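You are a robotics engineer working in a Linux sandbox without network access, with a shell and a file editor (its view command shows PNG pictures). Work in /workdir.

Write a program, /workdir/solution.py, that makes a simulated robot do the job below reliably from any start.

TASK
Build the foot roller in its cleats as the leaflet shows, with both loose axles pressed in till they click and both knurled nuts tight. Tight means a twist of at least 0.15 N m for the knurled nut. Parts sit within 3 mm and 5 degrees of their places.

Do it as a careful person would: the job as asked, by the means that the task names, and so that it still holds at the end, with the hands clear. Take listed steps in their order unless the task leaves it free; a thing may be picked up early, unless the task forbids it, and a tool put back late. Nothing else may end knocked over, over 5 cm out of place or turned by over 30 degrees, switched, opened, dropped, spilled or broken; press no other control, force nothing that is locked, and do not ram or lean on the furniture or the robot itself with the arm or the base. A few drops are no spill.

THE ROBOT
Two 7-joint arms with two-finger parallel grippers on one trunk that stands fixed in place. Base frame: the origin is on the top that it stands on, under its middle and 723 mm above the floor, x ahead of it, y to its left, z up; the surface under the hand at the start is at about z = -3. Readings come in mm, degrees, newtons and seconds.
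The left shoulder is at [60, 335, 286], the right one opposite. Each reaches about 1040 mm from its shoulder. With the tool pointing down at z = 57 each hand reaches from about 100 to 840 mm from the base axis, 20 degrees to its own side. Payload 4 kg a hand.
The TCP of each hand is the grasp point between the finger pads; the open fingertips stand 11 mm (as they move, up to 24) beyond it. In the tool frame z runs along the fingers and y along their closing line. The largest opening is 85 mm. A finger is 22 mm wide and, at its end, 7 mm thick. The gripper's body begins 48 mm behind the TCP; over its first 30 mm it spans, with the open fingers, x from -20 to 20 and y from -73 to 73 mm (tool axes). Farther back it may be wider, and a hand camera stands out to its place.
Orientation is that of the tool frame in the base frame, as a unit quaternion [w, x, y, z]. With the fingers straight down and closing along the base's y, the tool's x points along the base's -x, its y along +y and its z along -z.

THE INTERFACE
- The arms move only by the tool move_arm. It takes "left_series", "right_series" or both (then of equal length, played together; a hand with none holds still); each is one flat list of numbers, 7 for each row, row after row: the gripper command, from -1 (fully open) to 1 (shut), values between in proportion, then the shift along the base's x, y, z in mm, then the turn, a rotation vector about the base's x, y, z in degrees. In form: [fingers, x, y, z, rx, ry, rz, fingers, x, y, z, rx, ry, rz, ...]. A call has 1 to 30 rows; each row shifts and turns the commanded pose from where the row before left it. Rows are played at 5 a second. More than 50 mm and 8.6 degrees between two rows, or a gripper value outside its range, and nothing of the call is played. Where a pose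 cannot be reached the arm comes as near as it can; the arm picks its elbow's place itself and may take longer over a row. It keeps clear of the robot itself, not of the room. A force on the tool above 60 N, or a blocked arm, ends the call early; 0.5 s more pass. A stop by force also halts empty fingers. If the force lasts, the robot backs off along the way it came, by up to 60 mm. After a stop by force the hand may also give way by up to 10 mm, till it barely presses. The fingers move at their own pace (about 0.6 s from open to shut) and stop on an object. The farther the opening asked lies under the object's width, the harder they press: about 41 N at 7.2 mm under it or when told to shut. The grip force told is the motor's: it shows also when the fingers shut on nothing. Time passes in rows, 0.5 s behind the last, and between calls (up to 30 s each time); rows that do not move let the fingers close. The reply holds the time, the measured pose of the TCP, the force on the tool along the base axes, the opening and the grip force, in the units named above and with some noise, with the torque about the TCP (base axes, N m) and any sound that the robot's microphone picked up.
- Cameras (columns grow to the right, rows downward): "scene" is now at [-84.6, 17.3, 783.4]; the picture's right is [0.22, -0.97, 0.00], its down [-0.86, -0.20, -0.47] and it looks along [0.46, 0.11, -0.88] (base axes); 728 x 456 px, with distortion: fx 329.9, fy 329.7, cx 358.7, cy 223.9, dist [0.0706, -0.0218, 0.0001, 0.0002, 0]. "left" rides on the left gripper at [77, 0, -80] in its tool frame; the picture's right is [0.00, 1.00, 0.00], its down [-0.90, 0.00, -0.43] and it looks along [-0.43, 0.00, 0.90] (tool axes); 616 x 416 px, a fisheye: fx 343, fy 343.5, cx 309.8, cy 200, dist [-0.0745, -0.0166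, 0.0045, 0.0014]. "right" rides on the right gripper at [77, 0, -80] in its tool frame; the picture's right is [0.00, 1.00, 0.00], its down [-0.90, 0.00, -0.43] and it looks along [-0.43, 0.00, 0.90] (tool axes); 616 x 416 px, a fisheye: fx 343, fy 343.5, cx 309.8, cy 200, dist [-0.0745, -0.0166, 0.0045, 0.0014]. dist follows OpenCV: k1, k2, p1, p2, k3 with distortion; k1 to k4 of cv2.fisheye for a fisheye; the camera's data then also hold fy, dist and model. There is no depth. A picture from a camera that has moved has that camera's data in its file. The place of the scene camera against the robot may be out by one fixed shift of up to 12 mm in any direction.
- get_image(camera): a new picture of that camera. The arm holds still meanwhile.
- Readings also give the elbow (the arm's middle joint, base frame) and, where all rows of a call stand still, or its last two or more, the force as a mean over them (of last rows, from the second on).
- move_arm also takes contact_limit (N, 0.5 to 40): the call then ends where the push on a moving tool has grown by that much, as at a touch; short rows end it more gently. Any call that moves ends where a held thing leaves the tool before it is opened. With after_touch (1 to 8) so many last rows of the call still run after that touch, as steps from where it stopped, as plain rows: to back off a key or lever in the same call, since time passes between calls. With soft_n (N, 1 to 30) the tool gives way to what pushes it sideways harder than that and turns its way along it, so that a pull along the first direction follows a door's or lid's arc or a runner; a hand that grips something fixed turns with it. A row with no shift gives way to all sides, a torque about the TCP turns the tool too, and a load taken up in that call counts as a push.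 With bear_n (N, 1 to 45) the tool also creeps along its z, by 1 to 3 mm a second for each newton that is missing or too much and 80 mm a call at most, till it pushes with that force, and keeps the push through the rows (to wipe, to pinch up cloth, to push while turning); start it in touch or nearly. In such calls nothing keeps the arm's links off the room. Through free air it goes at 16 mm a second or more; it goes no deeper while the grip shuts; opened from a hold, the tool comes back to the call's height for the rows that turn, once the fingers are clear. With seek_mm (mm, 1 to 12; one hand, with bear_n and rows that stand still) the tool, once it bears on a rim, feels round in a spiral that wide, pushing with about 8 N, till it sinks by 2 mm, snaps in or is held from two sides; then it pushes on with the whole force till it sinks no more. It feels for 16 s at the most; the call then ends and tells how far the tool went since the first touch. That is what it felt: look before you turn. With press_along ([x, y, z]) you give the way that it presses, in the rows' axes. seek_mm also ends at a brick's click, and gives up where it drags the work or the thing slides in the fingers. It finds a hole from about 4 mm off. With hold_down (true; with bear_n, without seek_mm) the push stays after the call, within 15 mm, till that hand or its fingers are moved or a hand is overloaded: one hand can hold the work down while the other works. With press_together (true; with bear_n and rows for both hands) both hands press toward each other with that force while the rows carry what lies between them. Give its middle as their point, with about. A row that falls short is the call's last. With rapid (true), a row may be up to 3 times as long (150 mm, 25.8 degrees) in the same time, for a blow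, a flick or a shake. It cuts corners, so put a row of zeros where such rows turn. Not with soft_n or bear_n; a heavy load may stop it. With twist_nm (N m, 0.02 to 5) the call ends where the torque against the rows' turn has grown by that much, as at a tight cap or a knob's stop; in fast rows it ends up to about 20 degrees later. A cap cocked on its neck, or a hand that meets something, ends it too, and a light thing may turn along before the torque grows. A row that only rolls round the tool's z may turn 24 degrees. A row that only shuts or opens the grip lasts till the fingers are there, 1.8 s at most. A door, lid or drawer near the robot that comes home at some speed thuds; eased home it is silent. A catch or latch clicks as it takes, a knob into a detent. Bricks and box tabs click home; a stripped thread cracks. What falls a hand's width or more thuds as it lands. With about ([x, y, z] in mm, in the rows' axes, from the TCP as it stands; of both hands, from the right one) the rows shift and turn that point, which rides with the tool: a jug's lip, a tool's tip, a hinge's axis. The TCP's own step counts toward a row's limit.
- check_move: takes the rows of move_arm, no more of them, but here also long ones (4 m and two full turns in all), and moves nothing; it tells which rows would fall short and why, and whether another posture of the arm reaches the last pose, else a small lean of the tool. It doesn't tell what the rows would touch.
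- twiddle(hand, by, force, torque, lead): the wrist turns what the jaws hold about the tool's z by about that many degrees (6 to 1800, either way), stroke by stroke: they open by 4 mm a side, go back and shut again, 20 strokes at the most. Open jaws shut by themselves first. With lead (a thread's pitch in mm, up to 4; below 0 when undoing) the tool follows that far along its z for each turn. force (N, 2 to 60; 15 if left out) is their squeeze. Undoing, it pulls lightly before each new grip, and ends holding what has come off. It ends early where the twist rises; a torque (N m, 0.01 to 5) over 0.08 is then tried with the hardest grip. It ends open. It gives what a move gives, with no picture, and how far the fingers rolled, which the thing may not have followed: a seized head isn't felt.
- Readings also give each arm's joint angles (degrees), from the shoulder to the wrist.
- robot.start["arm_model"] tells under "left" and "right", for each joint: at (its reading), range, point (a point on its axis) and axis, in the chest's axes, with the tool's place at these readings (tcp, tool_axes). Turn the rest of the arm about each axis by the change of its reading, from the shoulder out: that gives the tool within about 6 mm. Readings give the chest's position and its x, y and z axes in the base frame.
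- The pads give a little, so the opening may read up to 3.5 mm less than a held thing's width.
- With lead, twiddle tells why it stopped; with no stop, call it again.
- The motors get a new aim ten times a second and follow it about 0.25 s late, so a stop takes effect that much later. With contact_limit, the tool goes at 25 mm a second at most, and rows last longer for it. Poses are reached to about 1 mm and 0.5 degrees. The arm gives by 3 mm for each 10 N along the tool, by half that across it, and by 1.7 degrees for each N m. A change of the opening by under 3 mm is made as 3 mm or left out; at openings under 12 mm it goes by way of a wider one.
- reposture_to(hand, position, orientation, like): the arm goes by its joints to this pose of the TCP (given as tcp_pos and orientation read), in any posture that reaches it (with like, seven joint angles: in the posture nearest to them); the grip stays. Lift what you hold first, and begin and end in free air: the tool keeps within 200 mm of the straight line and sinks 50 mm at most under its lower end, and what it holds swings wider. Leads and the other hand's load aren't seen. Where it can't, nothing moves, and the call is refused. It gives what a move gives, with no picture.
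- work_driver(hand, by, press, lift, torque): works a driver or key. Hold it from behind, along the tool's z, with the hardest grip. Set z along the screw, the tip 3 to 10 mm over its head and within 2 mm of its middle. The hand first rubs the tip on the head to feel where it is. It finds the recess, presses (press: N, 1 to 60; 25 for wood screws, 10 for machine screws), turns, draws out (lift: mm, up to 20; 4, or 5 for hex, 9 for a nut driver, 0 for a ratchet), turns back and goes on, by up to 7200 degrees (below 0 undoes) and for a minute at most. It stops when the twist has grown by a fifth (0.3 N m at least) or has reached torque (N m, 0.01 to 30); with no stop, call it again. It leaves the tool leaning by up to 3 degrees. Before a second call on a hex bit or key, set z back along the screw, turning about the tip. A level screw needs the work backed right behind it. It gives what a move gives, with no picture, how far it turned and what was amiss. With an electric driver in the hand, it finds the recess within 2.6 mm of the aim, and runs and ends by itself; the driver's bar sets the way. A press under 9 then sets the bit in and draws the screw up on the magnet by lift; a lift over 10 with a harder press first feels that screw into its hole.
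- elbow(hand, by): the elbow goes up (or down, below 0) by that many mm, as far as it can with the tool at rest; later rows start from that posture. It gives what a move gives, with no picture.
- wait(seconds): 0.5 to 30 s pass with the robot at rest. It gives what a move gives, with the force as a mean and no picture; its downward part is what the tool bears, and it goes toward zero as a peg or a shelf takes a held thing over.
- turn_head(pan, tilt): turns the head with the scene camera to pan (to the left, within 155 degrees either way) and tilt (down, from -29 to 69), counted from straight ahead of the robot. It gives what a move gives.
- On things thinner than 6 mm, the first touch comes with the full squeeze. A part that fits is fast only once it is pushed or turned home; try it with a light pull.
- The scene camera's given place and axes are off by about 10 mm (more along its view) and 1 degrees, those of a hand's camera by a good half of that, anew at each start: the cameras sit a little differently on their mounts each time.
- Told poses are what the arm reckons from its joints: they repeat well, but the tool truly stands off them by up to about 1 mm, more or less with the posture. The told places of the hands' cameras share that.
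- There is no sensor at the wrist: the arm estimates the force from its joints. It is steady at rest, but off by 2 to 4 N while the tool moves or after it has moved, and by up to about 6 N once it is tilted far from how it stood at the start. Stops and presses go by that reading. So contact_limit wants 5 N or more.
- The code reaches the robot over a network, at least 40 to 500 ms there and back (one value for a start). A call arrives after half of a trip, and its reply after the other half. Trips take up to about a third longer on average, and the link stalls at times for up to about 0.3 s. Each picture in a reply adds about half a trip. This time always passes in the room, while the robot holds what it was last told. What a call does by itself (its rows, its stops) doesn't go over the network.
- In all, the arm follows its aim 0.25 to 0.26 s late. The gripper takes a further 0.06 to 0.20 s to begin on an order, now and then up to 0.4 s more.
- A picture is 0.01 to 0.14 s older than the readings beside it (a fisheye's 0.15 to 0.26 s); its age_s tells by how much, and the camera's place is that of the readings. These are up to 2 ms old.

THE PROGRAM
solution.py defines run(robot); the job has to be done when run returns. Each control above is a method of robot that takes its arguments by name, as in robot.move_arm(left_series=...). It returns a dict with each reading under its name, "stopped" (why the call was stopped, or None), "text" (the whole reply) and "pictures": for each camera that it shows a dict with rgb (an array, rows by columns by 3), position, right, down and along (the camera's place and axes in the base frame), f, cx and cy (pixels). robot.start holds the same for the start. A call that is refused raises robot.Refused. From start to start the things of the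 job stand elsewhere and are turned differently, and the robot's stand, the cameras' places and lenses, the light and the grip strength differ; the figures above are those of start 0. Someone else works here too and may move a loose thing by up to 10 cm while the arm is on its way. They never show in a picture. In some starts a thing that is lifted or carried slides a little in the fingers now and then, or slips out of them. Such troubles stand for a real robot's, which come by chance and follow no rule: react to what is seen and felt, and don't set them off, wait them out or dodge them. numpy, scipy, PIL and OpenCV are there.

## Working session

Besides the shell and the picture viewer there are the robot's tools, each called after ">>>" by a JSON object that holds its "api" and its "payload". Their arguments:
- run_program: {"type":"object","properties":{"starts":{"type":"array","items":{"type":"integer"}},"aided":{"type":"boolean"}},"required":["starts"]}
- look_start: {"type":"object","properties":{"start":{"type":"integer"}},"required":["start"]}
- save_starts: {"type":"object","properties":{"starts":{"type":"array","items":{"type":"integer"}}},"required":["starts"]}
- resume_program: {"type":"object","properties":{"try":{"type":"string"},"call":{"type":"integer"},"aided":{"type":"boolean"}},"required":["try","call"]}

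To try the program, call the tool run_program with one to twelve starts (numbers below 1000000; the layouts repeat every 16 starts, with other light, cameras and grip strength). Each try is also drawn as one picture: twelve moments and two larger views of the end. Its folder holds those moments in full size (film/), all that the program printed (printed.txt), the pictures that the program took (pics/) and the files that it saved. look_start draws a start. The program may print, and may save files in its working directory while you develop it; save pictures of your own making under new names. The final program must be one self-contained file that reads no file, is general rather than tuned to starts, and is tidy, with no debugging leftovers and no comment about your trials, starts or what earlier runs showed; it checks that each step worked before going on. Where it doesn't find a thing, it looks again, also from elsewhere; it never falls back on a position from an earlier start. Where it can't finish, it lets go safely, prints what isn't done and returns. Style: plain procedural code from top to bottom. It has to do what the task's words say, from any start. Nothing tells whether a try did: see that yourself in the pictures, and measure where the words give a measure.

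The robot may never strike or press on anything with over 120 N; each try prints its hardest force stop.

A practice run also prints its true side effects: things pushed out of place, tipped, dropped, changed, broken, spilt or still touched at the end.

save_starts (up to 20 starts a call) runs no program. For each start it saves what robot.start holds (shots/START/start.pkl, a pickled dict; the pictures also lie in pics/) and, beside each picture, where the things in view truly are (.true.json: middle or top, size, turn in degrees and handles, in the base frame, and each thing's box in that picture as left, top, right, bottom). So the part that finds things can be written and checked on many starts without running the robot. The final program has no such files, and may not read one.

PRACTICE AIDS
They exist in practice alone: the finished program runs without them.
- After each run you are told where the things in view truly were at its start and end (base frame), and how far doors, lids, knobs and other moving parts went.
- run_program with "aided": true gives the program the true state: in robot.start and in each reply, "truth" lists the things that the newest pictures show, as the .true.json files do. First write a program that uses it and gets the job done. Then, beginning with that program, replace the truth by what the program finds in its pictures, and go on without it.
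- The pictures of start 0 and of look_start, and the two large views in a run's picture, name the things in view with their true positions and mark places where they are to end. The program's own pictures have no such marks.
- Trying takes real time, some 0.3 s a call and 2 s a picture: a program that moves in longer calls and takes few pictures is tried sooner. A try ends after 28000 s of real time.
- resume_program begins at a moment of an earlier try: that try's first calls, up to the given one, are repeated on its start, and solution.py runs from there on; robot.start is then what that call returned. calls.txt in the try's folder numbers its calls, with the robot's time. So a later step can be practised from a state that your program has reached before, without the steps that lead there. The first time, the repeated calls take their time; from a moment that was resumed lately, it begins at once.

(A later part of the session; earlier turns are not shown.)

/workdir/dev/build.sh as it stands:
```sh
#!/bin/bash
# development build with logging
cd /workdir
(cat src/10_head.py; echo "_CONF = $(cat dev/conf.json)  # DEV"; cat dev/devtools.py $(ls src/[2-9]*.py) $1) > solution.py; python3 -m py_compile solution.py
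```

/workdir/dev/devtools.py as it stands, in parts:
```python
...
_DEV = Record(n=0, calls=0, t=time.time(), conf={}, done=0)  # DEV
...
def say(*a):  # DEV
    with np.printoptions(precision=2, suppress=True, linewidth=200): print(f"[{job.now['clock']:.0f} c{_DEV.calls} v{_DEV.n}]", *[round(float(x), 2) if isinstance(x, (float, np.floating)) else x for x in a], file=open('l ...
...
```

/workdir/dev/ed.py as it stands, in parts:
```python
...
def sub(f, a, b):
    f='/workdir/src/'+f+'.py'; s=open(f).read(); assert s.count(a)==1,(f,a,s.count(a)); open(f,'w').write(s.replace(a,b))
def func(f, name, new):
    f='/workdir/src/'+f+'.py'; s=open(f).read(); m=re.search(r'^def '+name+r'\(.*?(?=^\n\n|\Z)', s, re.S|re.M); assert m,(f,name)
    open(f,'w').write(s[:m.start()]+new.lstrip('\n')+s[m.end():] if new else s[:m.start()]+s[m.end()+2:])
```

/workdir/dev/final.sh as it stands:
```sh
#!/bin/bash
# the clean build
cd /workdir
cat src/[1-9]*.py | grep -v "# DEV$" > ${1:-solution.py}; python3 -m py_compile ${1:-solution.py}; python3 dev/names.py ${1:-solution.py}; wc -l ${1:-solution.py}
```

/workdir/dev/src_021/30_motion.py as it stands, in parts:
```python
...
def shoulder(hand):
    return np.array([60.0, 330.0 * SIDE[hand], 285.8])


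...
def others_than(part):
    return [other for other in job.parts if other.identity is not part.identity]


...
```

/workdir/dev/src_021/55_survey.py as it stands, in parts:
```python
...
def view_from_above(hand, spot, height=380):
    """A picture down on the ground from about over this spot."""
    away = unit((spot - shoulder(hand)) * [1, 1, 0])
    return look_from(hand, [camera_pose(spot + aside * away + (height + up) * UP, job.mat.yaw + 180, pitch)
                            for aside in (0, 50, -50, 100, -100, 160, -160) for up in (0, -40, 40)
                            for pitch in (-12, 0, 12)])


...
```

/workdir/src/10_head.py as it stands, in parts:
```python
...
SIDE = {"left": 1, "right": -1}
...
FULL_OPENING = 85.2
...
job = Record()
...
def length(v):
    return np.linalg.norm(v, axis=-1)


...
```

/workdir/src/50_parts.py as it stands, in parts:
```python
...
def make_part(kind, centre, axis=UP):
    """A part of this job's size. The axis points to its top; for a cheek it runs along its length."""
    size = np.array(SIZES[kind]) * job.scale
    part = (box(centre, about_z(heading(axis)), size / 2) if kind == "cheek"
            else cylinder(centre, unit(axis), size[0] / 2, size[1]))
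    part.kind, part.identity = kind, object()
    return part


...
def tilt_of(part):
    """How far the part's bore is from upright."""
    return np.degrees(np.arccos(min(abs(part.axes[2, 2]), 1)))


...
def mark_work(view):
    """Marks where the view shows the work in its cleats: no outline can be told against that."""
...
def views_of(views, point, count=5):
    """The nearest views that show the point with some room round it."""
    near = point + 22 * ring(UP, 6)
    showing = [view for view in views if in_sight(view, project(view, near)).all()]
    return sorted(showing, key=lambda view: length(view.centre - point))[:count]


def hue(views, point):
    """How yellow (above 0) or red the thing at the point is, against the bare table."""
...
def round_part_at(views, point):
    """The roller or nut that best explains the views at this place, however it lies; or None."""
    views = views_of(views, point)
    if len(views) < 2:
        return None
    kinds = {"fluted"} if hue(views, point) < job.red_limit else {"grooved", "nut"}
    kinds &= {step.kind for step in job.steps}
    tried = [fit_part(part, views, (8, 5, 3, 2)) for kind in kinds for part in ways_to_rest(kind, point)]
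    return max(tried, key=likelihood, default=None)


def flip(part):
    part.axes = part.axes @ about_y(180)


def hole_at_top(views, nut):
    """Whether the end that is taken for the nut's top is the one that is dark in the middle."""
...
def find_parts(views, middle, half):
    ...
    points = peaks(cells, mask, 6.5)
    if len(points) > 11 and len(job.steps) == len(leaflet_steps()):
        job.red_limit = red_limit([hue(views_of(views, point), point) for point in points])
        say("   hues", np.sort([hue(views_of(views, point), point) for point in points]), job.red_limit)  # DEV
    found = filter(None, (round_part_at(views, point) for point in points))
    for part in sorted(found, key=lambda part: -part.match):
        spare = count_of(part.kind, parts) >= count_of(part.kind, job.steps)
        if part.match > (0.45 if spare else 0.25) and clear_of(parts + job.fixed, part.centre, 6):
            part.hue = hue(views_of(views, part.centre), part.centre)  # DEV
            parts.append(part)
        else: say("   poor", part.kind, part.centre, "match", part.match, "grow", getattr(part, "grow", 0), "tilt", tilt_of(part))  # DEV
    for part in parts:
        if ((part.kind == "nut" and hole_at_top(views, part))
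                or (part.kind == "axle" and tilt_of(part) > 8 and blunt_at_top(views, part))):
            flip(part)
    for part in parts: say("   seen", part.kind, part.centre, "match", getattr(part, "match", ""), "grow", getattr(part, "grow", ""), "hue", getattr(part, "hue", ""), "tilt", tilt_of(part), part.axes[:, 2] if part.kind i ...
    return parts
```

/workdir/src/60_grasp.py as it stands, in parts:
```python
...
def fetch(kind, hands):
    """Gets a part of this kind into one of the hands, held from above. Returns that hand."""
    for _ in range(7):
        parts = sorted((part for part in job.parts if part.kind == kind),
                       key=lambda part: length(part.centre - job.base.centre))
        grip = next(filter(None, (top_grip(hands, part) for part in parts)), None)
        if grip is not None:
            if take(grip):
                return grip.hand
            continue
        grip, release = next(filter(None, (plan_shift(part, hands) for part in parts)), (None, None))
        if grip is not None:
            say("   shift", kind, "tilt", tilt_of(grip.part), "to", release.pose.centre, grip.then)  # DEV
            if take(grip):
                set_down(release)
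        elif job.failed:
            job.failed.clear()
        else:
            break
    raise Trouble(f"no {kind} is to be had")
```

```bash
cd /workdir && pgrep -f t_seen; cat > /tmp/e.py <<'E'
exec(open('/workdir/dev/ed.py').read())
sub('50_parts','part.kind, part.identity = kind, object()','part.kind, part.identity, part.doubtful = kind, object(), False')
sub('50_parts','''            part.hue = hue(views_of(views, part.centre), part.centre)  # DEV
''','''            part.hue = hue(views_of(views, part.centre), part.centre)  # DEV
            part.doubtful = tilt_of(part) > 8
''')
s=open('/workdir/src/55_survey.py').read().rstrip('\n')
s+='''


def inspect(part):
    """Looks again, from near by and from all sides, at a part that seems not to stand upright."""
    hand = min(SIDE, key=lambda hand: length(part.centre - shoulder(hand)))
    job.opening[hand] = FULL_OPENING
    _DEV.tag = "near%d" % _DEV.calls  # DEV
    views = [view_from_above(hand, part.centre + job.mat.axes @ [x, y, 0], 220)
             for x, y in ((120, 0), (45, 80), (-30, 0), (45, -80))]
    seen = round_part_at([mark_work(view) for view in views if view is not None], part.centre)
    part.doubtful = False
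    if seen is not None: say("   near", part.kind, part.centre, part.axes[:, 2], part.match, "->", seen.kind, seen.centre, seen.axes[:, 2], seen.match, [view and view.n for view in views])  # DEV
    if seen is not None and seen.match > 0.3:
        job.parts = others_than(part) + [seen]
'''
open('/workdir/src/55_survey.py','w').write(s)
sub('50_parts','''    return max(tried, key=likelihood, default=None)
''','''    part = max(tried, key=likelihood, default=None)
    if part is not None and part.kind == "nut" and hole_at_top(views, part):
        flip(part)
    return part
''')
E
python3 /tmp/e.py; grep -n "def round_part_at" -A50 src/50_parts.py | head -60
```

```text
209:def round_part_at(views, point):
210-    """The roller or nut that best explains the views at this place, however it lies; or None."""
211-    views = views_of(views, point)
212-    if len(views) < 2:
213-        return None
214-    kinds = {"fluted"} if hue(views, point) < job.red_limit else {"grooved", "nut"}
215-    kinds &= {step.kind for step in job.steps}
216-    tried = [fit_part(part, views, (8, 5, 3, 2)) for kind in kinds for part in ways_to_rest(kind, point)]
217-    part = max(tried, key=likelihood, default=None)
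218-    if part is not None and part.kind == "nut" and hole_at_top(views, part):
219-        flip(part)
220-    return part
221-
222-
223-def flip(part):
224-    part.axes = part.axes @ about_y(180)
225-
226-
227-def hole_at_top(views, nut):
228-    """Whether the end that is taken for the nut's top is the one that is dark in the middle."""
229-    votes = []
230-    for view in views_of(views, nut.centre, 8):
231-        facing = unit(view.centre - nut.centre) @ nut.axes[:, 2]
232-        normal = nut.axes[:, 2] * np.sign(facing)
233-        face = nut.centre + nut.half[1] * normal
234-        if unit(view.centre - face) @ normal > 0.4:
235-            middle, rim = (sample(view.green, project(view, face + radius * ring(normal, 12)))
236-                           for radius in (2.2, 8))
237-            shade = np.percentile(middle, 25) / np.median(rim)
238-            votes.append(facing * np.clip((0.8 - shade) / 0.15, -1, 2))
239-    nut.votes = np.array(votes)  # DEV
240-    return sum(votes) > 0.4
241-
242-
243-def width_at(view, axle, along):
244-    """How wide the axle looks at this distance from its middle; NaN where it is out of sight."""
245-    aside = unit(np.cross(axle.axes[:, 2], view.centre - axle.centre))
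246-    frame = Record(centre=axle.centre, axes=np.column_stack([axle.axes[:, 2], aside, UP]))
247-    pixels = project(view, from_frame(frame, grid(along + np.arange(-1.5, 2), np.arange(-10, 10.1, 0.25))))
248-    profile = sample(view.tint, pixels).mean(axis=0)
249-    wood = profile > (profile.max() + min(profile[[0, -1]])) / 2
250-    return 0.25 * wood.sum() if in_sight(view, pixels).all() else np.nan
251-
252-
253-def blunt_at_top(views, axle):
254-    """Whether the end that is taken for the axle's top is the blunt one, not the tapered one."""
255-    end = axle.half[1] - 3
256-    votes = [width_at(view, axle, end) - width_at(view, axle, -end) for view in views_of(views, axle.centre)]
257-    axle.votes = np.array(votes)  # DEV
258-    return np.nansum(np.clip(votes, -1, 1)) > 0
259-
```

```bash
cd /workdir && cat > /tmp/e.py <<'E'
exec(open('/workdir/dev/ed.py').read())
sub('50_parts','''    part = max(tried, key=likelihood, default=None)
    if part is not None and part.kind == "nut" and hole_at_top(views, part):
        flip(part)
    return part
''','''    return max(tried, key=likelihood, default=None)
''')
func('55_survey','inspect','''
def inspect(part):
    """Looks again, from near by and from all sides, at a part that seems not to stand upright."""
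    hand = min(SIDE, key=lambda hand: length(part.centre - shoulder(hand)))
    job.opening[hand], part.doubtful = FULL_OPENING, False
    _DEV.tag = "near%d" % _DEV.calls  # DEV
    views = [view_from_above(hand, part.centre + job.mat.axes @ [x, y, 0], 220)
             for x, y in ((135, 0), (45, 100), (-30, 0), (45, -100))]
    views = [mark_work(view) for view in views if view is not None]
    seen = round_part_at(views, part.centre)
    if seen is not None and seen.match > 0.3:
        if seen.axes[:, 2] @ part.axes[:, 2] < 0:
            flip(seen)
        if seen.kind == "nut" and hole_at_top(views, seen):
            flip(seen)
        job.parts = others_than(part) + [seen]
    if seen is not None: say("   near", part.kind, part.centre, part.axes[:, 2], part.match, "->", seen.kind, seen.centre, seen.axes[:, 2], seen.match, [view.n for view in views], getattr(seen, "votes", ""))  # DEV
''')
sub('60_grasp','''                return grip.hand
            continue
''','''                return grip.hand
            continue
        doubtful = [part for part in parts if part.doubtful]
        for part in doubtful:
            inspect(part)
        if doubtful:
            continue
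''')
sub('60_grasp','    for _ in range(7):\n        parts = sorted','    for _ in range(8):\n        parts = sorted')
E
python3 /tmp/e.py; head -30 src/45_calib.py; tail -5 src/40_mat.py; head -5 src/40_mat.py; cat dev/devtools.py
```

```text
def steepest(view, image, starts, ends):
    """On each line between two points, the pixel where the image rises fastest, and by how much."""
    first, last = project(view, starts), project(view, ends)
    shares = np.linspace(0, 1, 41)
    pixels = first[:, None] + shares[None, :, None] * (last - first)[:, None]
    spacing = np.mean(length(last - first)) / 40
    rise_per_pixel = ndimage.gaussian_filter1d(sample(image, pixels), 0.6 / spacing, axis=1, order=1,
                                               mode="nearest") / spacing
    lines, best = np.arange(len(pixels)), np.argmax(rise_per_pixel, axis=1)
    return pixels[lines, best], rise_per_pixel[lines, best]


def hole_middle(view, centre, radius):
    """The pixel in the middle of a dark hole in a level face, or None if there is no round hole."""
    spokes = ring(UP, 28)
    for reach in (3.0, 2.0, 2.0):
        rim, rises = steepest(view, view.red, centre + (radius - reach) * spokes,
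                              centre + (radius + reach) * spokes)
        points = on_level(view, rim, centre[2])
        centre = centre + 2 * (points - centre).mean(axis=0)
    radii = length(points - centre)
    is_round = np.std(radii) < 0.4 and abs(np.mean(radii) - radius) < 1.2
    if is_round and np.percentile(rises, 10) > 1.5 and in_sight(view, rim).all():
        return project(view, centre)
    return None


def base_holes(view, middle):
    """The pixels of the near and the far hole of the cheek in the cleats, or None."""
    frame = Record(centre=middle, axes=job.mat.axes)
        return None
    along = largest_patch(ndimage.uniform_filter(warm, (3, 19))[:, column] > 0.65)
    return cells[along, column].mean(axis=0)


# ------------------------------------------------------------------ the mat and the cleats

def find_mat(view):
    """The green mat as a rectangle: x away from the robot, y along its length."""
    cells = grid(np.arange(90, 760, 3.0), np.arange(-750, 900, 3.0), 10)
import pickle, time, os, json  # DEV
_DEV = Record(n=0, calls=0, t=time.time(), conf={}, done=0)  # DEV
class Counted:  # DEV
    def __init__(self, robot): self._r = robot  # DEV
    def __getattr__(self, name):  # DEV
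        f = getattr(self._r, name)  # DEV
        if name in ("start", "Refused"): return f  # DEV
        def call(**k):  # DEV
            r = f(**k); _DEV.calls += 1; _DEV.truth = r.get("truth")  # DEV
            h = k.get("hand") or ("left" if "left_series" in k else "right")  # DEV
            print(_DEV.calls, r.get("clock"), "real", round(time.time() - _DEV.t), name, {a: b for a, b in k.items() if not isinstance(b, list)}, h, *[r.get(h + x) for x in ("_tcp_pos", "_wrist_force", "_torque", "_grip_width", "_joint angles")], r.get("stopped"), file=open("trace.txt", "a"))  # DEV
            return r  # DEV
        return call  # DEV
def state(): return {k: x for k, x in vars(job).items() if k not in ("robot", "now", "views")}  # DEV
def log(r):  # DEV
    extra = {k: v for k, v in r.items() if not k.startswith(("left_", "right_", "chest", "head", "stopped in")) and "joints allow" not in k and k not in ("text", "clock", "pictures", "truth") and v}  # DEV
    if extra: say("      !", {k: v.split("; the commanded")[0].replace("the force on the tool changed by as much as was asked", "touch") if isinstance(v, str) else v for k, v in extra.items()})  # DEV
def keep(v):  # DEV
    _DEV.n += 1; v.n = _DEV.n  # DEV
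    pickle.dump({k: x for k, x in vars(v).items() if k in ("centre", "axes", "camera", "opening", "tool", "n")} | {"tag": getattr(_DEV, "tag", ""), "clock": job.now["clock"], "truth": _DEV.truth, "job": state()}, open(f"v{_DEV.n:03d}.pkl", "wb"))  # DEV
def say(*a):  # DEV
    with np.printoptions(precision=2, suppress=True, linewidth=200): print(f"[{job.now['clock']:.0f} c{_DEV.calls} v{_DEV.n}]", *[round(float(x), 2) if isinstance(x, (float, np.floating)) else x for x in a], file=open('log.txt', 'a'))  # DEV
def full(hand, home):  # DEV
    say("   at", tool(hand).centre - home.centre, "F", job.now[hand + "_wrist_force"], "T", job.now[hand + "_torque"], "w", width(hand), "g", job.now[hand + "_finger_force"], "j7", joints_of(hand)[6])  # DEV
    print(_DEV.calls, job.now["text"], file=open("texts.txt", "a"))  # DEV
def checkpoint(name):  # DEV
    pickle.dump(state(), open(f"c{_DEV.calls}.pkl", "wb"))  # DEV
    if name == "step":  # DEV
        say("STEP", 19 - len(job.steps), job.steps[0].kind, job.steps[0].place, job.steps[0].level, "real", round(time.time() - _DEV.t))  # DEV
        _DEV.done += 1  # DEV
        if _DEV.done >= _DEV.conf.get("steps", 99): del job.steps[1:]  # DEV
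def resumed():  # DEV
    _DEV.conf = conf = _CONF; job.failed = []  # DEV
    if job.now["clock"] < 1: return False  # DEV
    saved = pickle.load(open("/workdir/runs/" + conf["state"], "rb")); _DEV.calls = conf.get("call") or int(conf["state"].split("/c")[-1][:-4])  # DEV
    vars(job).update(saved.get("job", saved)); note(job.robot.wait(seconds=0.5))  # DEV
    if conf.get("exec"): exec(open("/workdir/dev/" + conf["exec"]).read(), globals())  # DEV
    return True  # DEV
def mischief(fit):  # DEV
    n = str(19 - len(job.steps)); what = _DEV.conf.get("mischief", {}).pop(n, None)  # DEV
    if what is None: return fit  # DEV
    def drop(hand, step, home):  # DEV
        say("   MISCHIEF", what)  # DEV
        goal = shifted(home, home.axes[:, :2] @ what[1:]); goal.stroke = home.stroke; go(hand, above(step, goal))  # DEV
        if what[0] == "aim": return fit(hand, step, goal)  # DEV
        set_fingers(hand, width(hand) + 10); job.held[hand] = None; raise Trouble("let fall for a test")  # DEV
    return drop  # DEV
```

```bash
cd /workdir && python3 - <<'E'
f='/workdir/src/45_calib.py'; s=open(f).read()
open(f,'w').write("# ------------------------------------------------------------------ how a hand's camera sits on its mount\n\n"+s)
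E
dev/final.sh /tmp/clean.py; cat dev/conf.json; dev/build.sh
```

```text
unused: ['run']
long lines: []
1804 /tmp/clean.py
{}
```

>>> {"api": "run_program", "payload": {"starts": [12,18,23,25,26,28,29,30,31,32,33,34], "aided": true}}

```text
start 12: the program ran to its end; ended at 1135 s after 527 calls; force stops 0; side effects: none; picture: runs/022_start12/film.png
truly, at the start (base frame, mm): fluted roller middle [478.0, 416.0, 24.0], turned 66.0 degrees; fluted roller middle [240.0, 521.0, 11.0], turned -28.0 degrees; fluted roller middle [338.0, 529.0, 11.0], turned 157.0 degrees; fluted roller middle [345.0, 416.0, 24.0], turned -116.0 degrees; fluted roller middle [207.0, 86.0, 24.0], turned -1.0 degrees; fluted roller middle [371.0, 339.0, 24.0], turned 176.0 degrees; fluted roller middle [408.0, 484.0, 24.0], turned -161.0 degrees; fluted roller middle [392.0, 54.0, 24.0], turned -82.0 degrees; grooved roller middle [172.0, -2.0, 15.0], turned 95.0 degrees; grooved roller middle [147.0, -270.0, 14.0], turned -89.0 degrees; grooved roller middle [226.0, 11.0, 28.0], turned -92.0 degrees; grooved roller middle [399.0, -331.0, 15.0], turned 155.0 degrees; grooved roller middle [337.0, -204.0, 28.0], turned 15.0 degrees; grooved roller middle [215.0, -360.0, 14.0], turned -173.0 degrees; drilled cheek middle [317.0, 239.0, 19.0], turned -1.0 degrees; wooden axle middle [444.0, -115.0, 76.0], turned -91.0 degrees
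truly, at the end (base frame, mm): fluted roller middle [340.0, 139.0, 89.0], turned 66.0 degrees; fluted roller middle [341.0, 139.0, 115.0], turned 47.0 degrees; fluted roller middle [292.0, 141.0, 115.0], turned -144.0 degrees; fluted roller middle [291.0, 140.0, 64.0], turned -113.0 degrees; fluted roller middle [291.0, 141.0, 39.0], turned 71.0 degrees; fluted roller middle [340.0, 140.0, 64.0], turned 179.0 degrees; fluted roller middle [292.0, 141.0, 89.0], turned -161.0 degrees; fluted roller middle [340.0, 140.0, 39.0], turned -106.0 degrees; grooved roller middle [242.0, 142.0, 43.0], turned 97.0 degrees; grooved roller middle [389.0, 138.0, 110.0], turned 53.0 degrees; grooved roller middle [389.0, 138.0, 43.0], turned -94.0 degrees; grooved roller middle [243.0, 142.0, 77.0], turned -114.0 degrees; grooved roller middle [389.0, 139.0, 77.0], turned 14.0 degrees; drilled cheek middle [315.0, 140.0, 135.0], turned -1.0 degrees; wooden axle middle [340.0, 140.0, 80.0], turned -122.0 degrees; knurled nut middle [389.0, 139.0, 152.0], turned 147.0 degrees
Mishap: the grooved is not where it was
The foot roller is built.

start 18: the program ran to its end; ended at 1300 s after 651 calls; force stops 0; side effects: none; picture: runs/022_start18/film.png
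truly, at the start (base frame, mm): fluted roller middle [314.0, 451.0, 19.0], turned 123.0 degrees; fluted roller middle [389.0, 380.0, 19.0], turned 131.0 degrees; fluted roller middle [253.0, 5.0, 19.0], turned 120.0 degrees; fluted roller middle [515.0, 364.0, 19.0], turned -12.0 degrees; fluted roller middle [474.0, 465.0, 9.0], turned -180.0 degrees; fluted roller middle [504.0, 225.0, 19.0], turned -93.0 degrees; fluted roller middle [439.0, 231.0, 19.0], turned 94.0 degrees; fluted roller middle [345.0, -26.0, 19.0], turned 1.0 degrees; grooved roller middle [145.0, -257.0, 24.0], turned -151.0 degrees; grooved roller middle [131.0, -20.0, 9.0], turned 92.0 degrees; grooved roller middle [169.0, -109.0, 24.0], turned 67.0 degrees; grooved roller middle [307.0, -333.0, 24.0], turned 99.0 degrees; grooved roller middle [304.0, -217.0, 24.0], turned 9.0 degrees; grooved roller middle [286.0, -397.0, 24.0], turned -159.0 degrees; drilled cheek middle [338.0, 174.0, 14.0], turned -9.0 degrees; wooden axle middle [415.0, -217.0, 74.0], turned -99.0 degrees
truly, at the end (base frame, mm): fluted roller middle [346.0, 66.0, 116.0], turned 123.0 degrees; fluted roller middle [345.0, 66.0, 89.0], turned 133.0 degrees; fluted roller middle [346.0, 66.0, 35.0], turned 175.0 degrees; fluted roller middle [294.0, 75.0, 62.0], turned -84.0 degrees; fluted roller middle [346.0, 67.0, 62.0], turned 97.0 degrees; fluted roller middle [295.0, 74.0, 35.0], turned -2.0 degrees; grooved roller middle [397.0, 58.0, 111.0], turned -175.0 degrees; grooved roller middle [245.0, 84.0, 75.0], turned 8.0 degrees; grooved roller middle [397.0, 58.0, 40.0], turned 59.0 degrees; grooved roller middle [397.0, 58.0, 75.0], turned 95.0 degrees; grooved roller middle [244.0, 84.0, 40.0], turned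 8.0 degrees; grooved roller middle [244.0, 84.0, 111.0], turned -129.0 degrees; drilled cheek middle [322.0, 71.0, 137.0], turned -10.0 degrees; wooden axle middle [346.0, 66.0, 78.0], turned -100.0 degrees; wooden axle middle [295.0, 75.0, 78.0], turned -100.0 degrees; knurled nut middle [397.0, 57.0, 156.0], turned -53.0 degrees
Mishap: the right arm was stopped (stopped (right hand): the held thing left the tool; the commanded pose is now the measured one)
Mishap: the right arm was stopped (stopped (right hand): the held thing left the tool; the commanded pose is now the measured one)
The foot roller is built.

start 23: the program ran to its end; ended at 1184 s after 593 calls; force stops 0; side effects: none; picture: runs/022_start23/film.png
truly, at the start (base frame, mm): fluted roller middle [186.0, 472.0, 14.0], turned 179.0 degrees; fluted roller middle [327.0, 454.0, 10.0], turned 35.0 degrees; fluted roller middle [453.0, 362.0, 24.0], turned -88.0 degrees; fluted roller middle [318.0, 390.0, 24.0], turned -94.0 degrees; fluted roller middle [445.0, 234.0, 24.0], turned 35.0 degrees; fluted roller middle [337.0, 231.0, 24.0], turned 131.0 degrees; fluted roller middle [390.0, 402.0, 24.0], turned -24.0 degrees; fluted roller middle [444.0, 294.0, 24.0], turned -3.0 degrees; grooved roller middle [108.0, -193.0, 15.0], turned 108.0 degrees; grooved roller middle [175.0, -43.0, 28.0], turned 136.0 degrees; grooved roller middle [177.0, -223.0, 28.0], turned -59.0 degrees; grooved roller middle [235.0, -2.0, 28.0], turned -173.0 degrees; grooved roller middle [309.0, -307.0, 28.0], turned -171.0 degrees; grooved roller middle [232.0, -425.0, 14.0], turned -11.0 degrees; drilled cheek middle [285.0, 171.0, 19.0], turned -4.0 degrees; wooden axle middle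 [395.0, -195.0, 76.0], turned -94.0 degrees
truly, at the end (base frame, mm): fluted roller middle [253.0, 73.0, 116.0], turned 1.0 degrees; fluted roller middle [303.0, 69.0, 116.0], turned 124.0 degrees; fluted roller middle [303.0, 69.0, 90.0], turned -89.0 degrees; fluted roller middle [254.0, 74.0, 65.0], turned -99.0 degrees; fluted roller middle [253.0, 74.0, 39.0], turned 29.0 degrees; fluted roller middle [302.0, 69.0, 39.0], turned 177.0 degrees; fluted roller middle [253.0, 73.0, 90.0], turned -25.0 degrees; fluted roller middle [302.0, 69.0, 65.0], turned -10.0 degrees; grooved roller middle [204.0, 76.0, 78.0], turned 103.0 degrees; grooved roller middle [204.0, 76.0, 43.0], turned 144.0 degrees; grooved roller middle [353.0, 65.0, 78.0], turned -60.0 degrees; grooved roller middle [352.0, 65.0, 43.0], turned 179.0 degrees; grooved roller middle [203.0, 77.0, 112.0], turned -143.0 degrees; drilled cheek middle [278.0, 71.0, 137.0], turned -4.0 degrees; knurled nut middle [352.0, 66.0, 155.0], turned 172.0 degrees; knurled nut middle [203.0, 77.0, 155.0], turned 167.0 degrees
Mishap: the grooved is not where it was
Mishap: the left arm was stopped (stopped (left hand): the held thing left the tool; the commanded pose is now the measured one)
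The foot roller is built.

start 25: the program ran to its end; ended at 1293 s after 555 calls; force stops 0; side effects: none; picture: runs/022_start25/film.png
truly, at the start (base frame, mm): fluted roller middle [365.0, 433.0, 19.0], turned -102.0 degrees; fluted roller middle [450.0, 164.0, 19.0], turned -176.0 degrees; fluted roller middle [416.0, 228.0, 19.0], turned 162.0 degrees; fluted roller middle [460.0, 412.0, 19.0], turned 82.0 degrees; fluted roller middle [333.0, 165.0, 19.0], turned 168.0 degrees; fluted roller middle [488.0, 262.0, 19.0], turned 158.0 degrees; fluted roller middle [586.0, 320.0, 19.0], turned 162.0 degrees; fluted roller middle [584.0, 459.0, 9.0], turned 157.0 degrees; grooved roller middle [203.0, -157.0, 23.0], turned -106.0 degrees; grooved roller middle [197.0, -236.0, 23.0], turned -11.0 degrees; grooved roller middle [129.0, -117.0, 9.0], turned -120.0 degrees; grooved roller middle [375.0, -429.0, 9.0], turned 0.0 degrees; grooved roller middle [284.0, -285.0, 23.0], turned -148.0 degrees; grooved roller middle [219.0, -378.0, 9.0], turned -11.0 degrees; drilled cheek middle [369.0, -53.0, 13.0], turned 177.0 degrees; wooden axle middle [424.0, -187.0, 73.0], turned -102.0 degrees
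truly, at the end (base frame, mm): fluted roller middle [322.0, 107.0, 34.0], turned -152.0 degrees; fluted roller middle [372.0, 95.0, 61.0], turned 170.0 degrees; fluted roller middle [372.0, 95.0, 34.0], turned -79.0 degrees; fluted roller middle [323.0, 106.0, 61.0], turned 158.0 degrees; grooved roller middle [421.0, 84.0, 39.0], turned -117.0 degrees; grooved roller middle [273.0, 118.0, 39.0], turned -13.0 degrees; grooved roller middle [273.0, 119.0, 74.0], turned 128.0 degrees; grooved roller middle [421.0, 84.0, 74.0], turned -156.0 degrees; drilled cheek middle [348.0, 101.0, 135.0], turned 167.0 degrees; knurled nut middle [422.0, 84.0, 153.0], turned -130.0 degrees; knurled nut middle [273.0, 118.0, 153.0], turned -166.0 degrees
The foot roller is built.

start 26: the program ran to its end; ended at 1828 s after 960 calls; force stops 0; side effects: none; picture: runs/022_start26/film.png
truly, at the start (base frame, mm): fluted roller middle [386.0, 466.0, 14.0], turned 160.0 degrees; fluted roller middle [440.0, 380.0, 24.0], turned -173.0 degrees; fluted roller middle [214.0, 126.0, 17.0], turned -126.0 degrees; fluted roller middle [486.0, 432.0, 10.0], turned -136.0 degrees; fluted roller middle [537.0, 233.0, 24.0], turned 12.0 degrees; fluted roller middle [303.0, -3.0, 24.0], turned 53.0 degrees; fluted roller middle [595.0, 329.0, 24.0], turned 179.0 degrees; fluted roller middle [461.0, 231.0, 24.0], turned -124.0 degrees; grooved roller middle [140.0, -84.0, 14.0], turned 78.0 degrees; grooved roller middle [215.0, -11.0, 28.0], turned -31.0 degrees; grooved roller middle [178.0, -224.0, 28.0], turned -134.0 degrees; grooved roller middle [312.0, -250.0, 28.0], turned 124.0 degrees; grooved roller middle [351.0, -400.0, 28.0], turned -73.0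 degrees; grooved roller middle [291.0, -315.0, 28.0], turned -94.0 degrees; drilled cheek middle [370.0, 163.0, 18.0], turned -13.0 degrees; wooden axle middle [422.0, -226.0, 78.0], turned -103.0 degrees
truly, at the end (base frame, mm): fluted roller middle [323.0, 68.0, 118.0], turned 130.0 degrees; fluted roller middle [371.0, 56.0, 92.0], turned -173.0 degrees; fluted roller middle [322.0, 68.0, 39.0], turned -117.0 degrees; fluted roller middle [371.0, 57.0, 118.0], turned -50.0 degrees; fluted roller middle [322.0, 69.0, 66.0], turned 20.0 degrees; fluted roller middle [372.0, 58.0, 39.0], turned 93.0 degrees; fluted roller middle [322.0, 68.0, 92.0], turned 179.0 degrees; fluted roller middle [372.0, 57.0, 66.0], turned -116.0 degrees; grooved roller middle [272.0, 80.0, 114.0], turned -139.0 degrees; grooved roller middle [421.0, 45.0, 44.0], turned -31.0 degrees; grooved roller middle [421.0, 45.0, 79.0], turned -116.0 degrees; grooved roller middle [273.0, 80.0, 44.0], turned 139.0 degrees; grooved roller middle [421.0, 45.0, 114.0], turned -74.0 degrees; grooved roller middle [273.0, 80.0, 79.0], turned -88.0 degrees; drilled cheek middle [346.0, 62.0, 139.0], turned -13.0 degrees; wooden axle middle [372.0, 57.0, 82.0], turned -104.0 degrees
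Mishap: the fluted is not where it was
Mishap: the left hand was stopped (stopped in row 4 (left hand): the held thing left the tool; the commanded pose is now the measured one)
Mishap: the left arm was stopped (stopped (left hand): the held thing left the tool; the commanded pose is now the measured one)
Mishap: the left hand has no clear way there
Mishap: the nut is not where it was
Mishap: the left arm was stopped (stopped (left hand): the held thing left the tool; the commanded pose is now the measured one)
The foot roller is built.

start 28: the program ran to its end; ended at 1064 s after 482 calls; force stops 0; side effects: none; picture: runs/022_start28/film.png
truly, at the start (base frame, mm): fluted roller middle [478.0, 416.0, 24.0], turned 66.0 degrees; fluted roller middle [240.0, 521.0, 11.0], turned -28.0 degrees; fluted roller middle [338.0, 529.0, 11.0], turned 157.0 degrees; fluted roller middle [345.0, 416.0, 24.0], turned -116.0 degrees; fluted roller middle [207.0, 86.0, 24.0], turned -1.0 degrees; fluted roller middle [371.0, 339.0, 24.0], turned 176.0 degrees; fluted roller middle [408.0, 484.0, 24.0], turned -161.0 degrees; fluted roller middle [392.0, 54.0, 24.0], turned -82.0 degrees; grooved roller middle [172.0, -2.0, 15.0], turned 95.0 degrees; grooved roller middle [155.0, -270.0, 14.0], turned -89.0 degrees; grooved roller middle [226.0, 11.0, 28.0], turned -92.0 degrees; grooved roller middle [399.0, -331.0, 15.0], turned 155.0 degrees; grooved roller middle [337.0, -204.0, 28.0], turned 15.0 degrees; grooved roller middle [291.0, -346.0, 14.0], turned -161.0 degrees; drilled cheek middle [317.0, 239.0, 19.0], turned -1.0 degrees; wooden axle middle [444.0, -115.0, 76.0], turned -91.0 degrees
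truly, at the end (base frame, mm): fluted roller middle [340.0, 139.0, 89.0], turned 67.0 degrees; fluted roller middle [341.0, 139.0, 115.0], turned 47.0 degrees; fluted roller middle [292.0, 141.0, 115.0], turned -144.0 degrees; fluted roller middle [292.0, 141.0, 64.0], turned -113.0 degrees; fluted roller middle [291.0, 140.0, 39.0], turned 67.0 degrees; fluted roller middle [340.0, 139.0, 64.0], turned 176.0 degrees; fluted roller middle [292.0, 140.0, 89.0], turned -161.0 degrees; fluted roller middle [340.0, 140.0, 39.0], turned -53.0 degrees; grooved roller middle [242.0, 141.0, 43.0], turned 98.0 degrees; grooved roller middle [389.0, 139.0, 110.0], turned 53.0 degrees; grooved roller middle [389.0, 138.0, 43.0], turned -92.0 degrees; grooved roller middle [243.0, 142.0, 77.0], turned -111.0 degrees; grooved roller middle [389.0, 138.0, 77.0], turned 16.0 degrees; drilled cheek middle [316.0, 140.0, 135.0], turned -1.0 degrees; wooden axle middle [340.0, 140.0, 80.0], turned -62.0 degrees; knurled nut middle [389.0, 139.0, 152.0], turned 146.0 degrees
The foot roller is built.

start 29: the program ran to its end; ended at 594 s after 319 calls; force stops 1, the hardest at 76 N; side effects: roller short4 is still touched; picture: runs/022_start29/film.png
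truly, at the start (base frame, mm): fluted roller middle [259.0, 633.0, 20.0], turned 32.0 degrees; fluted roller middle [414.0, 645.0, 13.0], turned -41.0 degrees; fluted roller middle [244.0, 438.0, 26.0], turned -87.0 degrees; fluted roller middle [326.0, 645.0, 16.0], turned 5.0 degrees; fluted roller middle [316.0, 425.0, 26.0], turned -5.0 degrees; fluted roller middle [464.0, 463.0, 26.0], turned -103.0 degrees; fluted roller middle [494.0, 530.0, 19.0], turned 76.0 degrees; fluted roller middle [470.0, 588.0, 26.0], turned 39.0 degrees; grooved roller middle [225.0, -29.0, 31.0], turned 124.0 degrees; grooved roller middle [246.0, -147.0, 31.0], turned -53.0 degrees; grooved roller middle [170.0, 47.0, 17.0], turned -51.0 degrees; grooved roller middle [313.0, 178.0, 31.0], turned 62.0 degrees; grooved roller middle [356.0, 68.0, 31.0], turned 106.0 degrees; grooved roller middle [392.0, 152.0, 31.0], turned 27.0 degrees; drilled cheek middle [380.0, 482.0, 21.0], turned -80.0 degrees; wooden axle middle [460.0, -2.0, 80.0], turned -87.0 degrees
truly, at the end (base frame, mm): fluted roller middle [335.0, 253.0, 120.0], turned -176.0 degrees; fluted roller middle [284.0, 250.0, 68.0], turned 43.0 degrees; fluted roller middle [334.0, 253.0, 94.0], turned -87.0 degrees; fluted roller middle [558.0, 255.0, 729.0], turned -64.0 degrees; fluted roller middle [334.0, 254.0, 42.0], turned 5.0 degrees; fluted roller middle [283.0, 250.0, 42.0], turned -108.0 degrees; fluted roller middle [284.0, 250.0, 94.0], turned -44.0 degrees; fluted roller middle [334.0, 253.0, 68.0], turned 39.0 degrees; grooved roller middle [225.0, -29.0, 31.0], turned 124.0 degrees; grooved roller middle [246.0, -147.0, 31.0], turned -53.0 degrees; grooved roller middle [170.0, 47.0, 17.0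], turned -51.0 degrees; grooved roller middle [313.0, 178.0, 31.0], turned 62.0 degrees; grooved roller middle [356.0, 68.0, 31.0], turned 106.0 degrees; grooved roller middle [392.0, 152.0, 31.0], turned 27.0 degrees; drilled cheek middle [380.0, 482.0, 21.0], turned -80.0 degrees; wooden axle middle [334.0, 253.0, 84.0], turned -86.0 degrees
Mishap: the left arm was stopped (stopped (left hand): the force on the tool passed its limit at 76 N (the readings are from after the stop); the commanded pose is now the measured one)
Mishap: the left hand has no clear way there
Mishap: the left hand has no clear way there
Mishap: the left hand has no clear way there
Mishap: the left hand has no clear way there
Mishap: the left hand has no clear way there
Mishap: the left hand has no clear way there
Mishap: the left hand has no clear way there
Mishap: the left hand has no clear way there
Not done: still to be fitted: fluted, grooved, grooved, grooved, grooved, grooved, grooved, cheek, nut, nut

start 30: the program ran to its end; ended at 1399 s after 651 calls; force stops 0; side effects: none; picture: runs/022_start30/film.png
truly, at the start (base frame, mm): fluted roller middle [498.0, 266.0, 27.0], turned -122.0 degrees; fluted roller middle [368.0, 327.0, 27.0], turned -80.0 degrees; fluted roller middle [246.0, 415.0, 19.0], turned 140.0 degrees; fluted roller middle [507.0, 373.0, 27.0], turned 58.0 degrees; fluted roller middle [364.0, 206.0, 27.0], turned 116.0 degrees; fluted roller middle [386.0, 386.0, 27.0], turned 50.0 degrees; fluted roller middle [449.0, 338.0, 27.0], turned -94.0 degrees; fluted roller middle [442.0, 188.0, 27.0], turned 15.0 degrees; grooved roller middle [224.0, -246.0, 31.0], turned -13.0 degrees; grooved roller middle [200.0, -93.0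, 31.0], turned 85.0 degrees; grooved roller middle [204.0, -374.0, 31.0], turned -156.0 degrees; grooved roller middle [369.0, -421.0, 31.0], turned 90.0 degrees; grooved roller middle [386.0, -165.0, 31.0], turned -97.0 degrees; grooved roller middle [424.0, -498.0, 17.0], turned 5.0 degrees; drilled cheek middle [340.0, 116.0, 21.0], turned -4.0 degrees; wooden axle middle [456.0, -264.0, 82.0], turned -94.0 degrees
truly, at the end (base frame, mm): fluted roller middle [359.0, 10.0, 69.0], turned -116.0 degrees; fluted roller middle [308.0, 14.0, 69.0], turned -78.0 degrees; fluted roller middle [308.0, 14.0, 123.0], turned -70.0 degrees; fluted roller middle [359.0, 10.0, 43.0], turned 108.0 degrees; fluted roller middle [308.0, 14.0, 96.0], turned 50.0 degrees; fluted roller middle [359.0, 9.0, 96.0], turned -93.0 degrees; fluted roller middle [308.0, 13.0, 43.0], turned 15.0 degrees; grooved roller middle [410.0, 7.0, 83.0], turned -7.0 degrees; grooved roller middle [410.0, 6.0, 47.0], turned 83.0 degrees; grooved roller middle [256.0, 17.0, 83.0], turned 93.0 degrees; grooved roller middle [256.0, 17.0, 47.0], turned -102.0 degrees; grooved roller middle [256.0, 17.0, 119.0], turned 176.0 degrees; drilled cheek middle [334.0, 12.0, 144.0], turned -4.0 degrees; wooden axle middle [359.0, 10.0, 86.0], turned -94.0 degrees; wooden axle middle [308.0, 14.0, 86.0], turned -93.0 degrees; knurled nut middle [256.0, 18.0, 163.0], turned -138.0 degrees
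Mishap: the nut has fallen off its stud
The foot roller is built.

start 31: the program ran to its end; ended at 947 s after 488 calls; force stops 0; side effects: none; picture: runs/022_start31/film.png
truly, at the start (base frame, mm): fluted roller middle [364.0, 564.0, 4.0], turned -10.0 degrees; fluted roller middle [530.0, 520.0, 4.0], turned 7.0 degrees; fluted roller middle [534.0, 307.0, 17.0], turned 82.0 degrees; fluted roller middle [612.0, 469.0, 11.0], turned 59.0 degrees; fluted roller middle [421.0, 408.0, 17.0], turned -102.0 degrees; fluted roller middle [423.0, 362.0, 17.0], turned 170.0 degrees; fluted roller middle [603.0, 409.0, 4.0], turned -161.0 degrees; fluted roller middle [527.0, 379.0, 17.0], turned 119.0 degrees; grooved roller middle [213.0, -98.0, 21.0], turned -42.0 degrees; grooved roller middle [201.0, 3.0, 21.0], turned -20.0 degrees; grooved roller middle [202.0, -237.0, 21.0], turned 36.0 degrees; grooved roller middle [345.0, 15.0, 21.0], turned -52.0 degrees; grooved roller middle [349.0, -255.0, 21.0], turned 84.0 degrees; grooved roller middle [252.0, -271.0, 21.0], turned -89.0 degrees; drilled cheek middle [373.0, 264.0, 12.0], turned -12.0 degrees; wooden axle middle [431.0, -109.0, 69.0], turned -102.0 degrees
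truly, at the end (base frame, mm): fluted roller middle [330.0, 171.0, 83.0], turned 96.0 degrees; fluted roller middle [329.0, 171.0, 32.0], turned 84.0 degrees; fluted roller middle [378.0, 161.0, 57.0], turned -103.0 degrees; fluted roller middle [377.0, 161.0, 32.0], turned -153.0 degrees; fluted roller middle [378.0, 161.0, 83.0], turned -161.0 degrees; fluted roller middle [329.0, 171.0, 57.0], turned 120.0 degrees; grooved roller middle [425.0, 151.0, 70.0], turned -48.0 degrees; grooved roller middle [282.0, 182.0, 36.0], turned -13.0 degrees; grooved roller middle [425.0, 151.0, 36.0], turned -40.0 degrees; grooved roller middle [282.0, 182.0, 70.0], turned 95.0 degrees; drilled cheek middle [354.0, 166.0, 128.0], turned -12.0 degrees; knurled nut middle [425.0, 151.0, 146.0], turned 12.0 degrees; knurled nut middle [281.0, 182.0, 146.0], turned 138.0 degrees
Mishap: the left arm was stopped (stopped (left hand): the held thing left the tool; the commanded pose is now the measured one)
The foot roller is built.

start 32: the program ran to its end; ended at 1085 s after 542 calls; force stops 0; side effects: none; picture: runs/022_start32/film.png
truly, at the start (base frame, mm): fluted roller middle [307.0, 573.0, 9.0], turned -11.0 degrees; fluted roller middle [299.0, 437.0, 23.0], turned -97.0 degrees; fluted roller middle [362.0, 350.0, 23.0], turned 83.0 degrees; fluted roller middle [244.0, 572.0, 9.0], turned 177.0 degrees; fluted roller middle [386.0, 491.0, 23.0], turned -152.0 degrees; fluted roller middle [509.0, 508.0, 23.0], turned -157.0 degrees; fluted roller middle [564.0, 355.0, 13.0], turned -106.0 degrees; fluted roller middle [472.0, 367.0, 23.0], turned 41.0 degrees; grooved roller middle [183.0, 53.0, 27.0], turned 60.0 degrees; grooved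 roller middle [280.0, -31.0, 27.0], turned 73.0 degrees; grooved roller middle [198.0, -120.0, 27.0], turned -109.0 degrees; grooved roller middle [256.0, 99.0, 27.0], turned 16.0 degrees; grooved roller middle [182.0, -313.0, 13.0], turned -16.0 degrees; grooved roller middle [358.0, -308.0, 14.0], turned -138.0 degrees; drilled cheek middle [334.0, 279.0, 18.0], turned -7.0 degrees; wooden axle middle [426.0, -94.0, 76.0], turned -97.0 degrees
truly, at the end (base frame, mm): fluted roller middle [298.0, 182.0, 90.0], turned 63.0 degrees; fluted roller middle [348.0, 175.0, 64.0], turned -98.0 degrees; fluted roller middle [346.0, 175.0, 38.0], turned 82.0 degrees; fluted roller middle [348.0, 176.0, 116.0], turned -139.0 degrees; fluted roller middle [298.0, 181.0, 64.0], turned -150.0 degrees; fluted roller middle [348.0, 176.0, 90.0], turned -158.0 degrees; fluted roller middle [298.0, 182.0, 38.0], turned 35.0 degrees; grooved roller middle [249.0, 188.0, 42.0], turned 69.0 degrees; grooved roller middle [396.0, 170.0, 77.0], turned 69.0 degrees; grooved roller middle [248.0, 187.0, 77.0], turned -116.0 degrees; grooved roller middle [396.0, 170.0, 42.0], turned 19.0 degrees; grooved roller middle [396.0, 169.0, 111.0], turned -49.0 degrees; drilled cheek middle [322.0, 179.0, 136.0], turned -7.0 degrees; knurled nut middle [397.0, 169.0, 154.0], turned -45.0 degrees; knurled nut middle [248.0, 188.0, 154.0], turned -164.0 degrees
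The foot roller is built.

start 33: the program ran to its end; ended at 1269 s after 640 calls; force stops 0; side effects: none; picture: runs/022_start33/film.png
truly, at the start (base frame, mm): fluted roller middle [314.0, 356.0, 26.0], turned -112.0 degrees; fluted roller middle [160.0, 489.0, 16.0], turned 171.0 degrees; fluted roller middle [383.0, 449.0, 26.0], turned -102.0 degrees; fluted roller middle [315.0, 430.0, 26.0], turned 38.0 degrees; fluted roller middle [444.0, 350.0, 26.0], turned -139.0 degrees; fluted roller middle [319.0, 292.0, 26.0], turned 87.0 degrees; fluted roller middle [432.0, 272.0, 26.0], turned 52.0 degrees; fluted roller middle [372.0, 378.0, 26.0], turned -100.0 degrees; grooved roller middle [265.0, -213.0, 31.0], turned -170.0 degrees; grooved roller middle [197.0, -53.0, 31.0], turned -39.0 degrees; grooved roller middle [169.0, -297.0, 31.0], turned 12.0 degrees; grooved roller middle [225.0, -449.0, 16.0], turned -173.0 degrees; grooved roller middle [384.0, -387.0, 31.0], turned 97.0 degrees; grooved roller middle [294.0, -321.0, 31.0], turned 37.0 degrees; drilled cheek middle [273.0, 176.0, 21.0], turned -1.0 degrees; wooden axle middle [409.0, -200.0, 81.0], turned -91.0 degrees
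truly, at the end (base frame, mm): fluted roller middle [298.0, 71.0, 69.0], turned -104.0 degrees; fluted roller middle [246.0, 71.0, 123.0], turned -31.0 degrees; fluted roller middle [298.0, 70.0, 123.0], turned -104.0 degrees; fluted roller middle [245.0, 72.0, 96.0], turned 36.0 degrees; fluted roller middle [298.0, 71.0, 96.0], turned -140.0 degrees; fluted roller middle [298.0, 72.0, 42.0], turned 163.0 degrees; fluted roller middle [247.0, 72.0, 42.0], turned 50.0 degrees; fluted roller middle [246.0, 72.0, 69.0], turned -105.0 degrees; grooved roller middle [194.0, 73.0, 47.0], turned -177.0 degrees; grooved roller middle [349.0, 70.0, 47.0], turned -30.0 degrees; grooved roller middle [350.0, 69.0, 118.0], turned -49.0 degrees; grooved roller middle [194.0, 73.0, 118.0], turned -95.0 degrees; grooved roller middle [194.0, 73.0, 83.0], turned 107.0 degrees; grooved roller middle [350.0, 70.0, 83.0], turned 33.0 degrees; drilled cheek middle [272.0, 71.0, 144.0], turned -1.0 degrees; wooden axle middle [298.0, 71.0, 86.0], turned -91.0 degrees
Mishap: the fingers did not get the fluted
Mishap: the right arm was stopped (stopped (right hand): the held thing left the tool; the commanded pose is now the measured one)
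The foot roller is built.

start 34: the program ran to its end; ended at 1575 s after 805 calls; force stops 0; side effects: none; picture: runs/022_start34/film.png
truly, at the start (base frame, mm): fluted roller middle [314.0, 451.0, 19.0], turned 123.0 degrees; fluted roller middle [389.0, 380.0, 19.0], turned 131.0 degrees; fluted roller middle [253.0, 5.0, 19.0], turned 120.0 degrees; fluted roller middle [515.0, 364.0, 19.0], turned -12.0 degrees; fluted roller middle [479.0, 457.0, 9.0], turned 175.0 degrees; fluted roller middle [504.0, 225.0, 19.0], turned -93.0 degrees; fluted roller middle [439.0, 231.0, 19.0], turned 94.0 degrees; fluted roller middle [345.0, -26.0, 19.0], turned 1.0 degrees; grooved roller middle [145.0, -257.0, 24.0], turned -151.0 degrees; grooved roller middle [130.0, -21.0, 9.0], turned 91.0 degrees; grooved roller middle [169.0, -109.0, 24.0], turned 67.0 degrees; grooved roller middle [307.0, -333.0, 24.0], turned 99.0 degrees; grooved roller middle [304.0, -217.0, 24.0], turned 9.0 degrees; grooved roller middle [286.0, -397.0, 24.0], turned -159.0 degrees; drilled cheek middle [338.0, 174.0, 14.0], turned -9.0 degrees; wooden axle middle [415.0, -217.0, 74.0], turned -99.0 degrees
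truly, at the end (base frame, mm): fluted roller middle [345.0, 66.0, 116.0], turned 125.0 degrees; fluted roller middle [345.0, 66.0, 89.0], turned 134.0 degrees; fluted roller middle [345.0, 67.0, 35.0], turned 174.0 degrees; fluted roller middle [295.0, 76.0, 89.0], turned -6.0 degrees; fluted roller middle [295.0, 76.0, 116.0], turned 30.0 degrees; fluted roller middle [295.0, 76.0, 62.0], turned -83.0 degrees; fluted roller middle [345.0, 67.0, 62.0], turned 102.0 degrees; fluted roller middle [295.0, 75.0, 35.0], turned -3.0 degrees; grooved roller middle [396.0, 58.0, 111.0], turned -153.0 degrees; grooved roller middle [243.0, 85.0, 75.0], turned -148.0 degrees; grooved roller middle [396.0, 58.0, 40.0], turned 55.0 degrees; grooved roller middle [396.0, 58.0, 75.0], turned 99.0 degrees; grooved roller middle [243.0, 85.0, 40.0], turned 16.0 degrees; grooved roller middle [243.0, 85.0, 111.0], turned -122.0 degrees; drilled cheek middle [320.0, 71.0, 137.0], turned -10.0 degrees; wooden axle middle [346.0, 67.0, 78.0], turned -100.0 degrees
Mishap: the fingers did not get the grooved
Mishap: the right arm was stopped (stopped (right hand): the held thing left the tool; the commanded pose is now the measured one)
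Mishap: the right arm was stopped (stopped (right hand): the held thing left the tool; the commanded pose is now the measured one)
Mishap: the right arm was stopped (stopped (right hand): the held thing left the tool; the commanded pose is now the measured one)
The foot roller is built.
```

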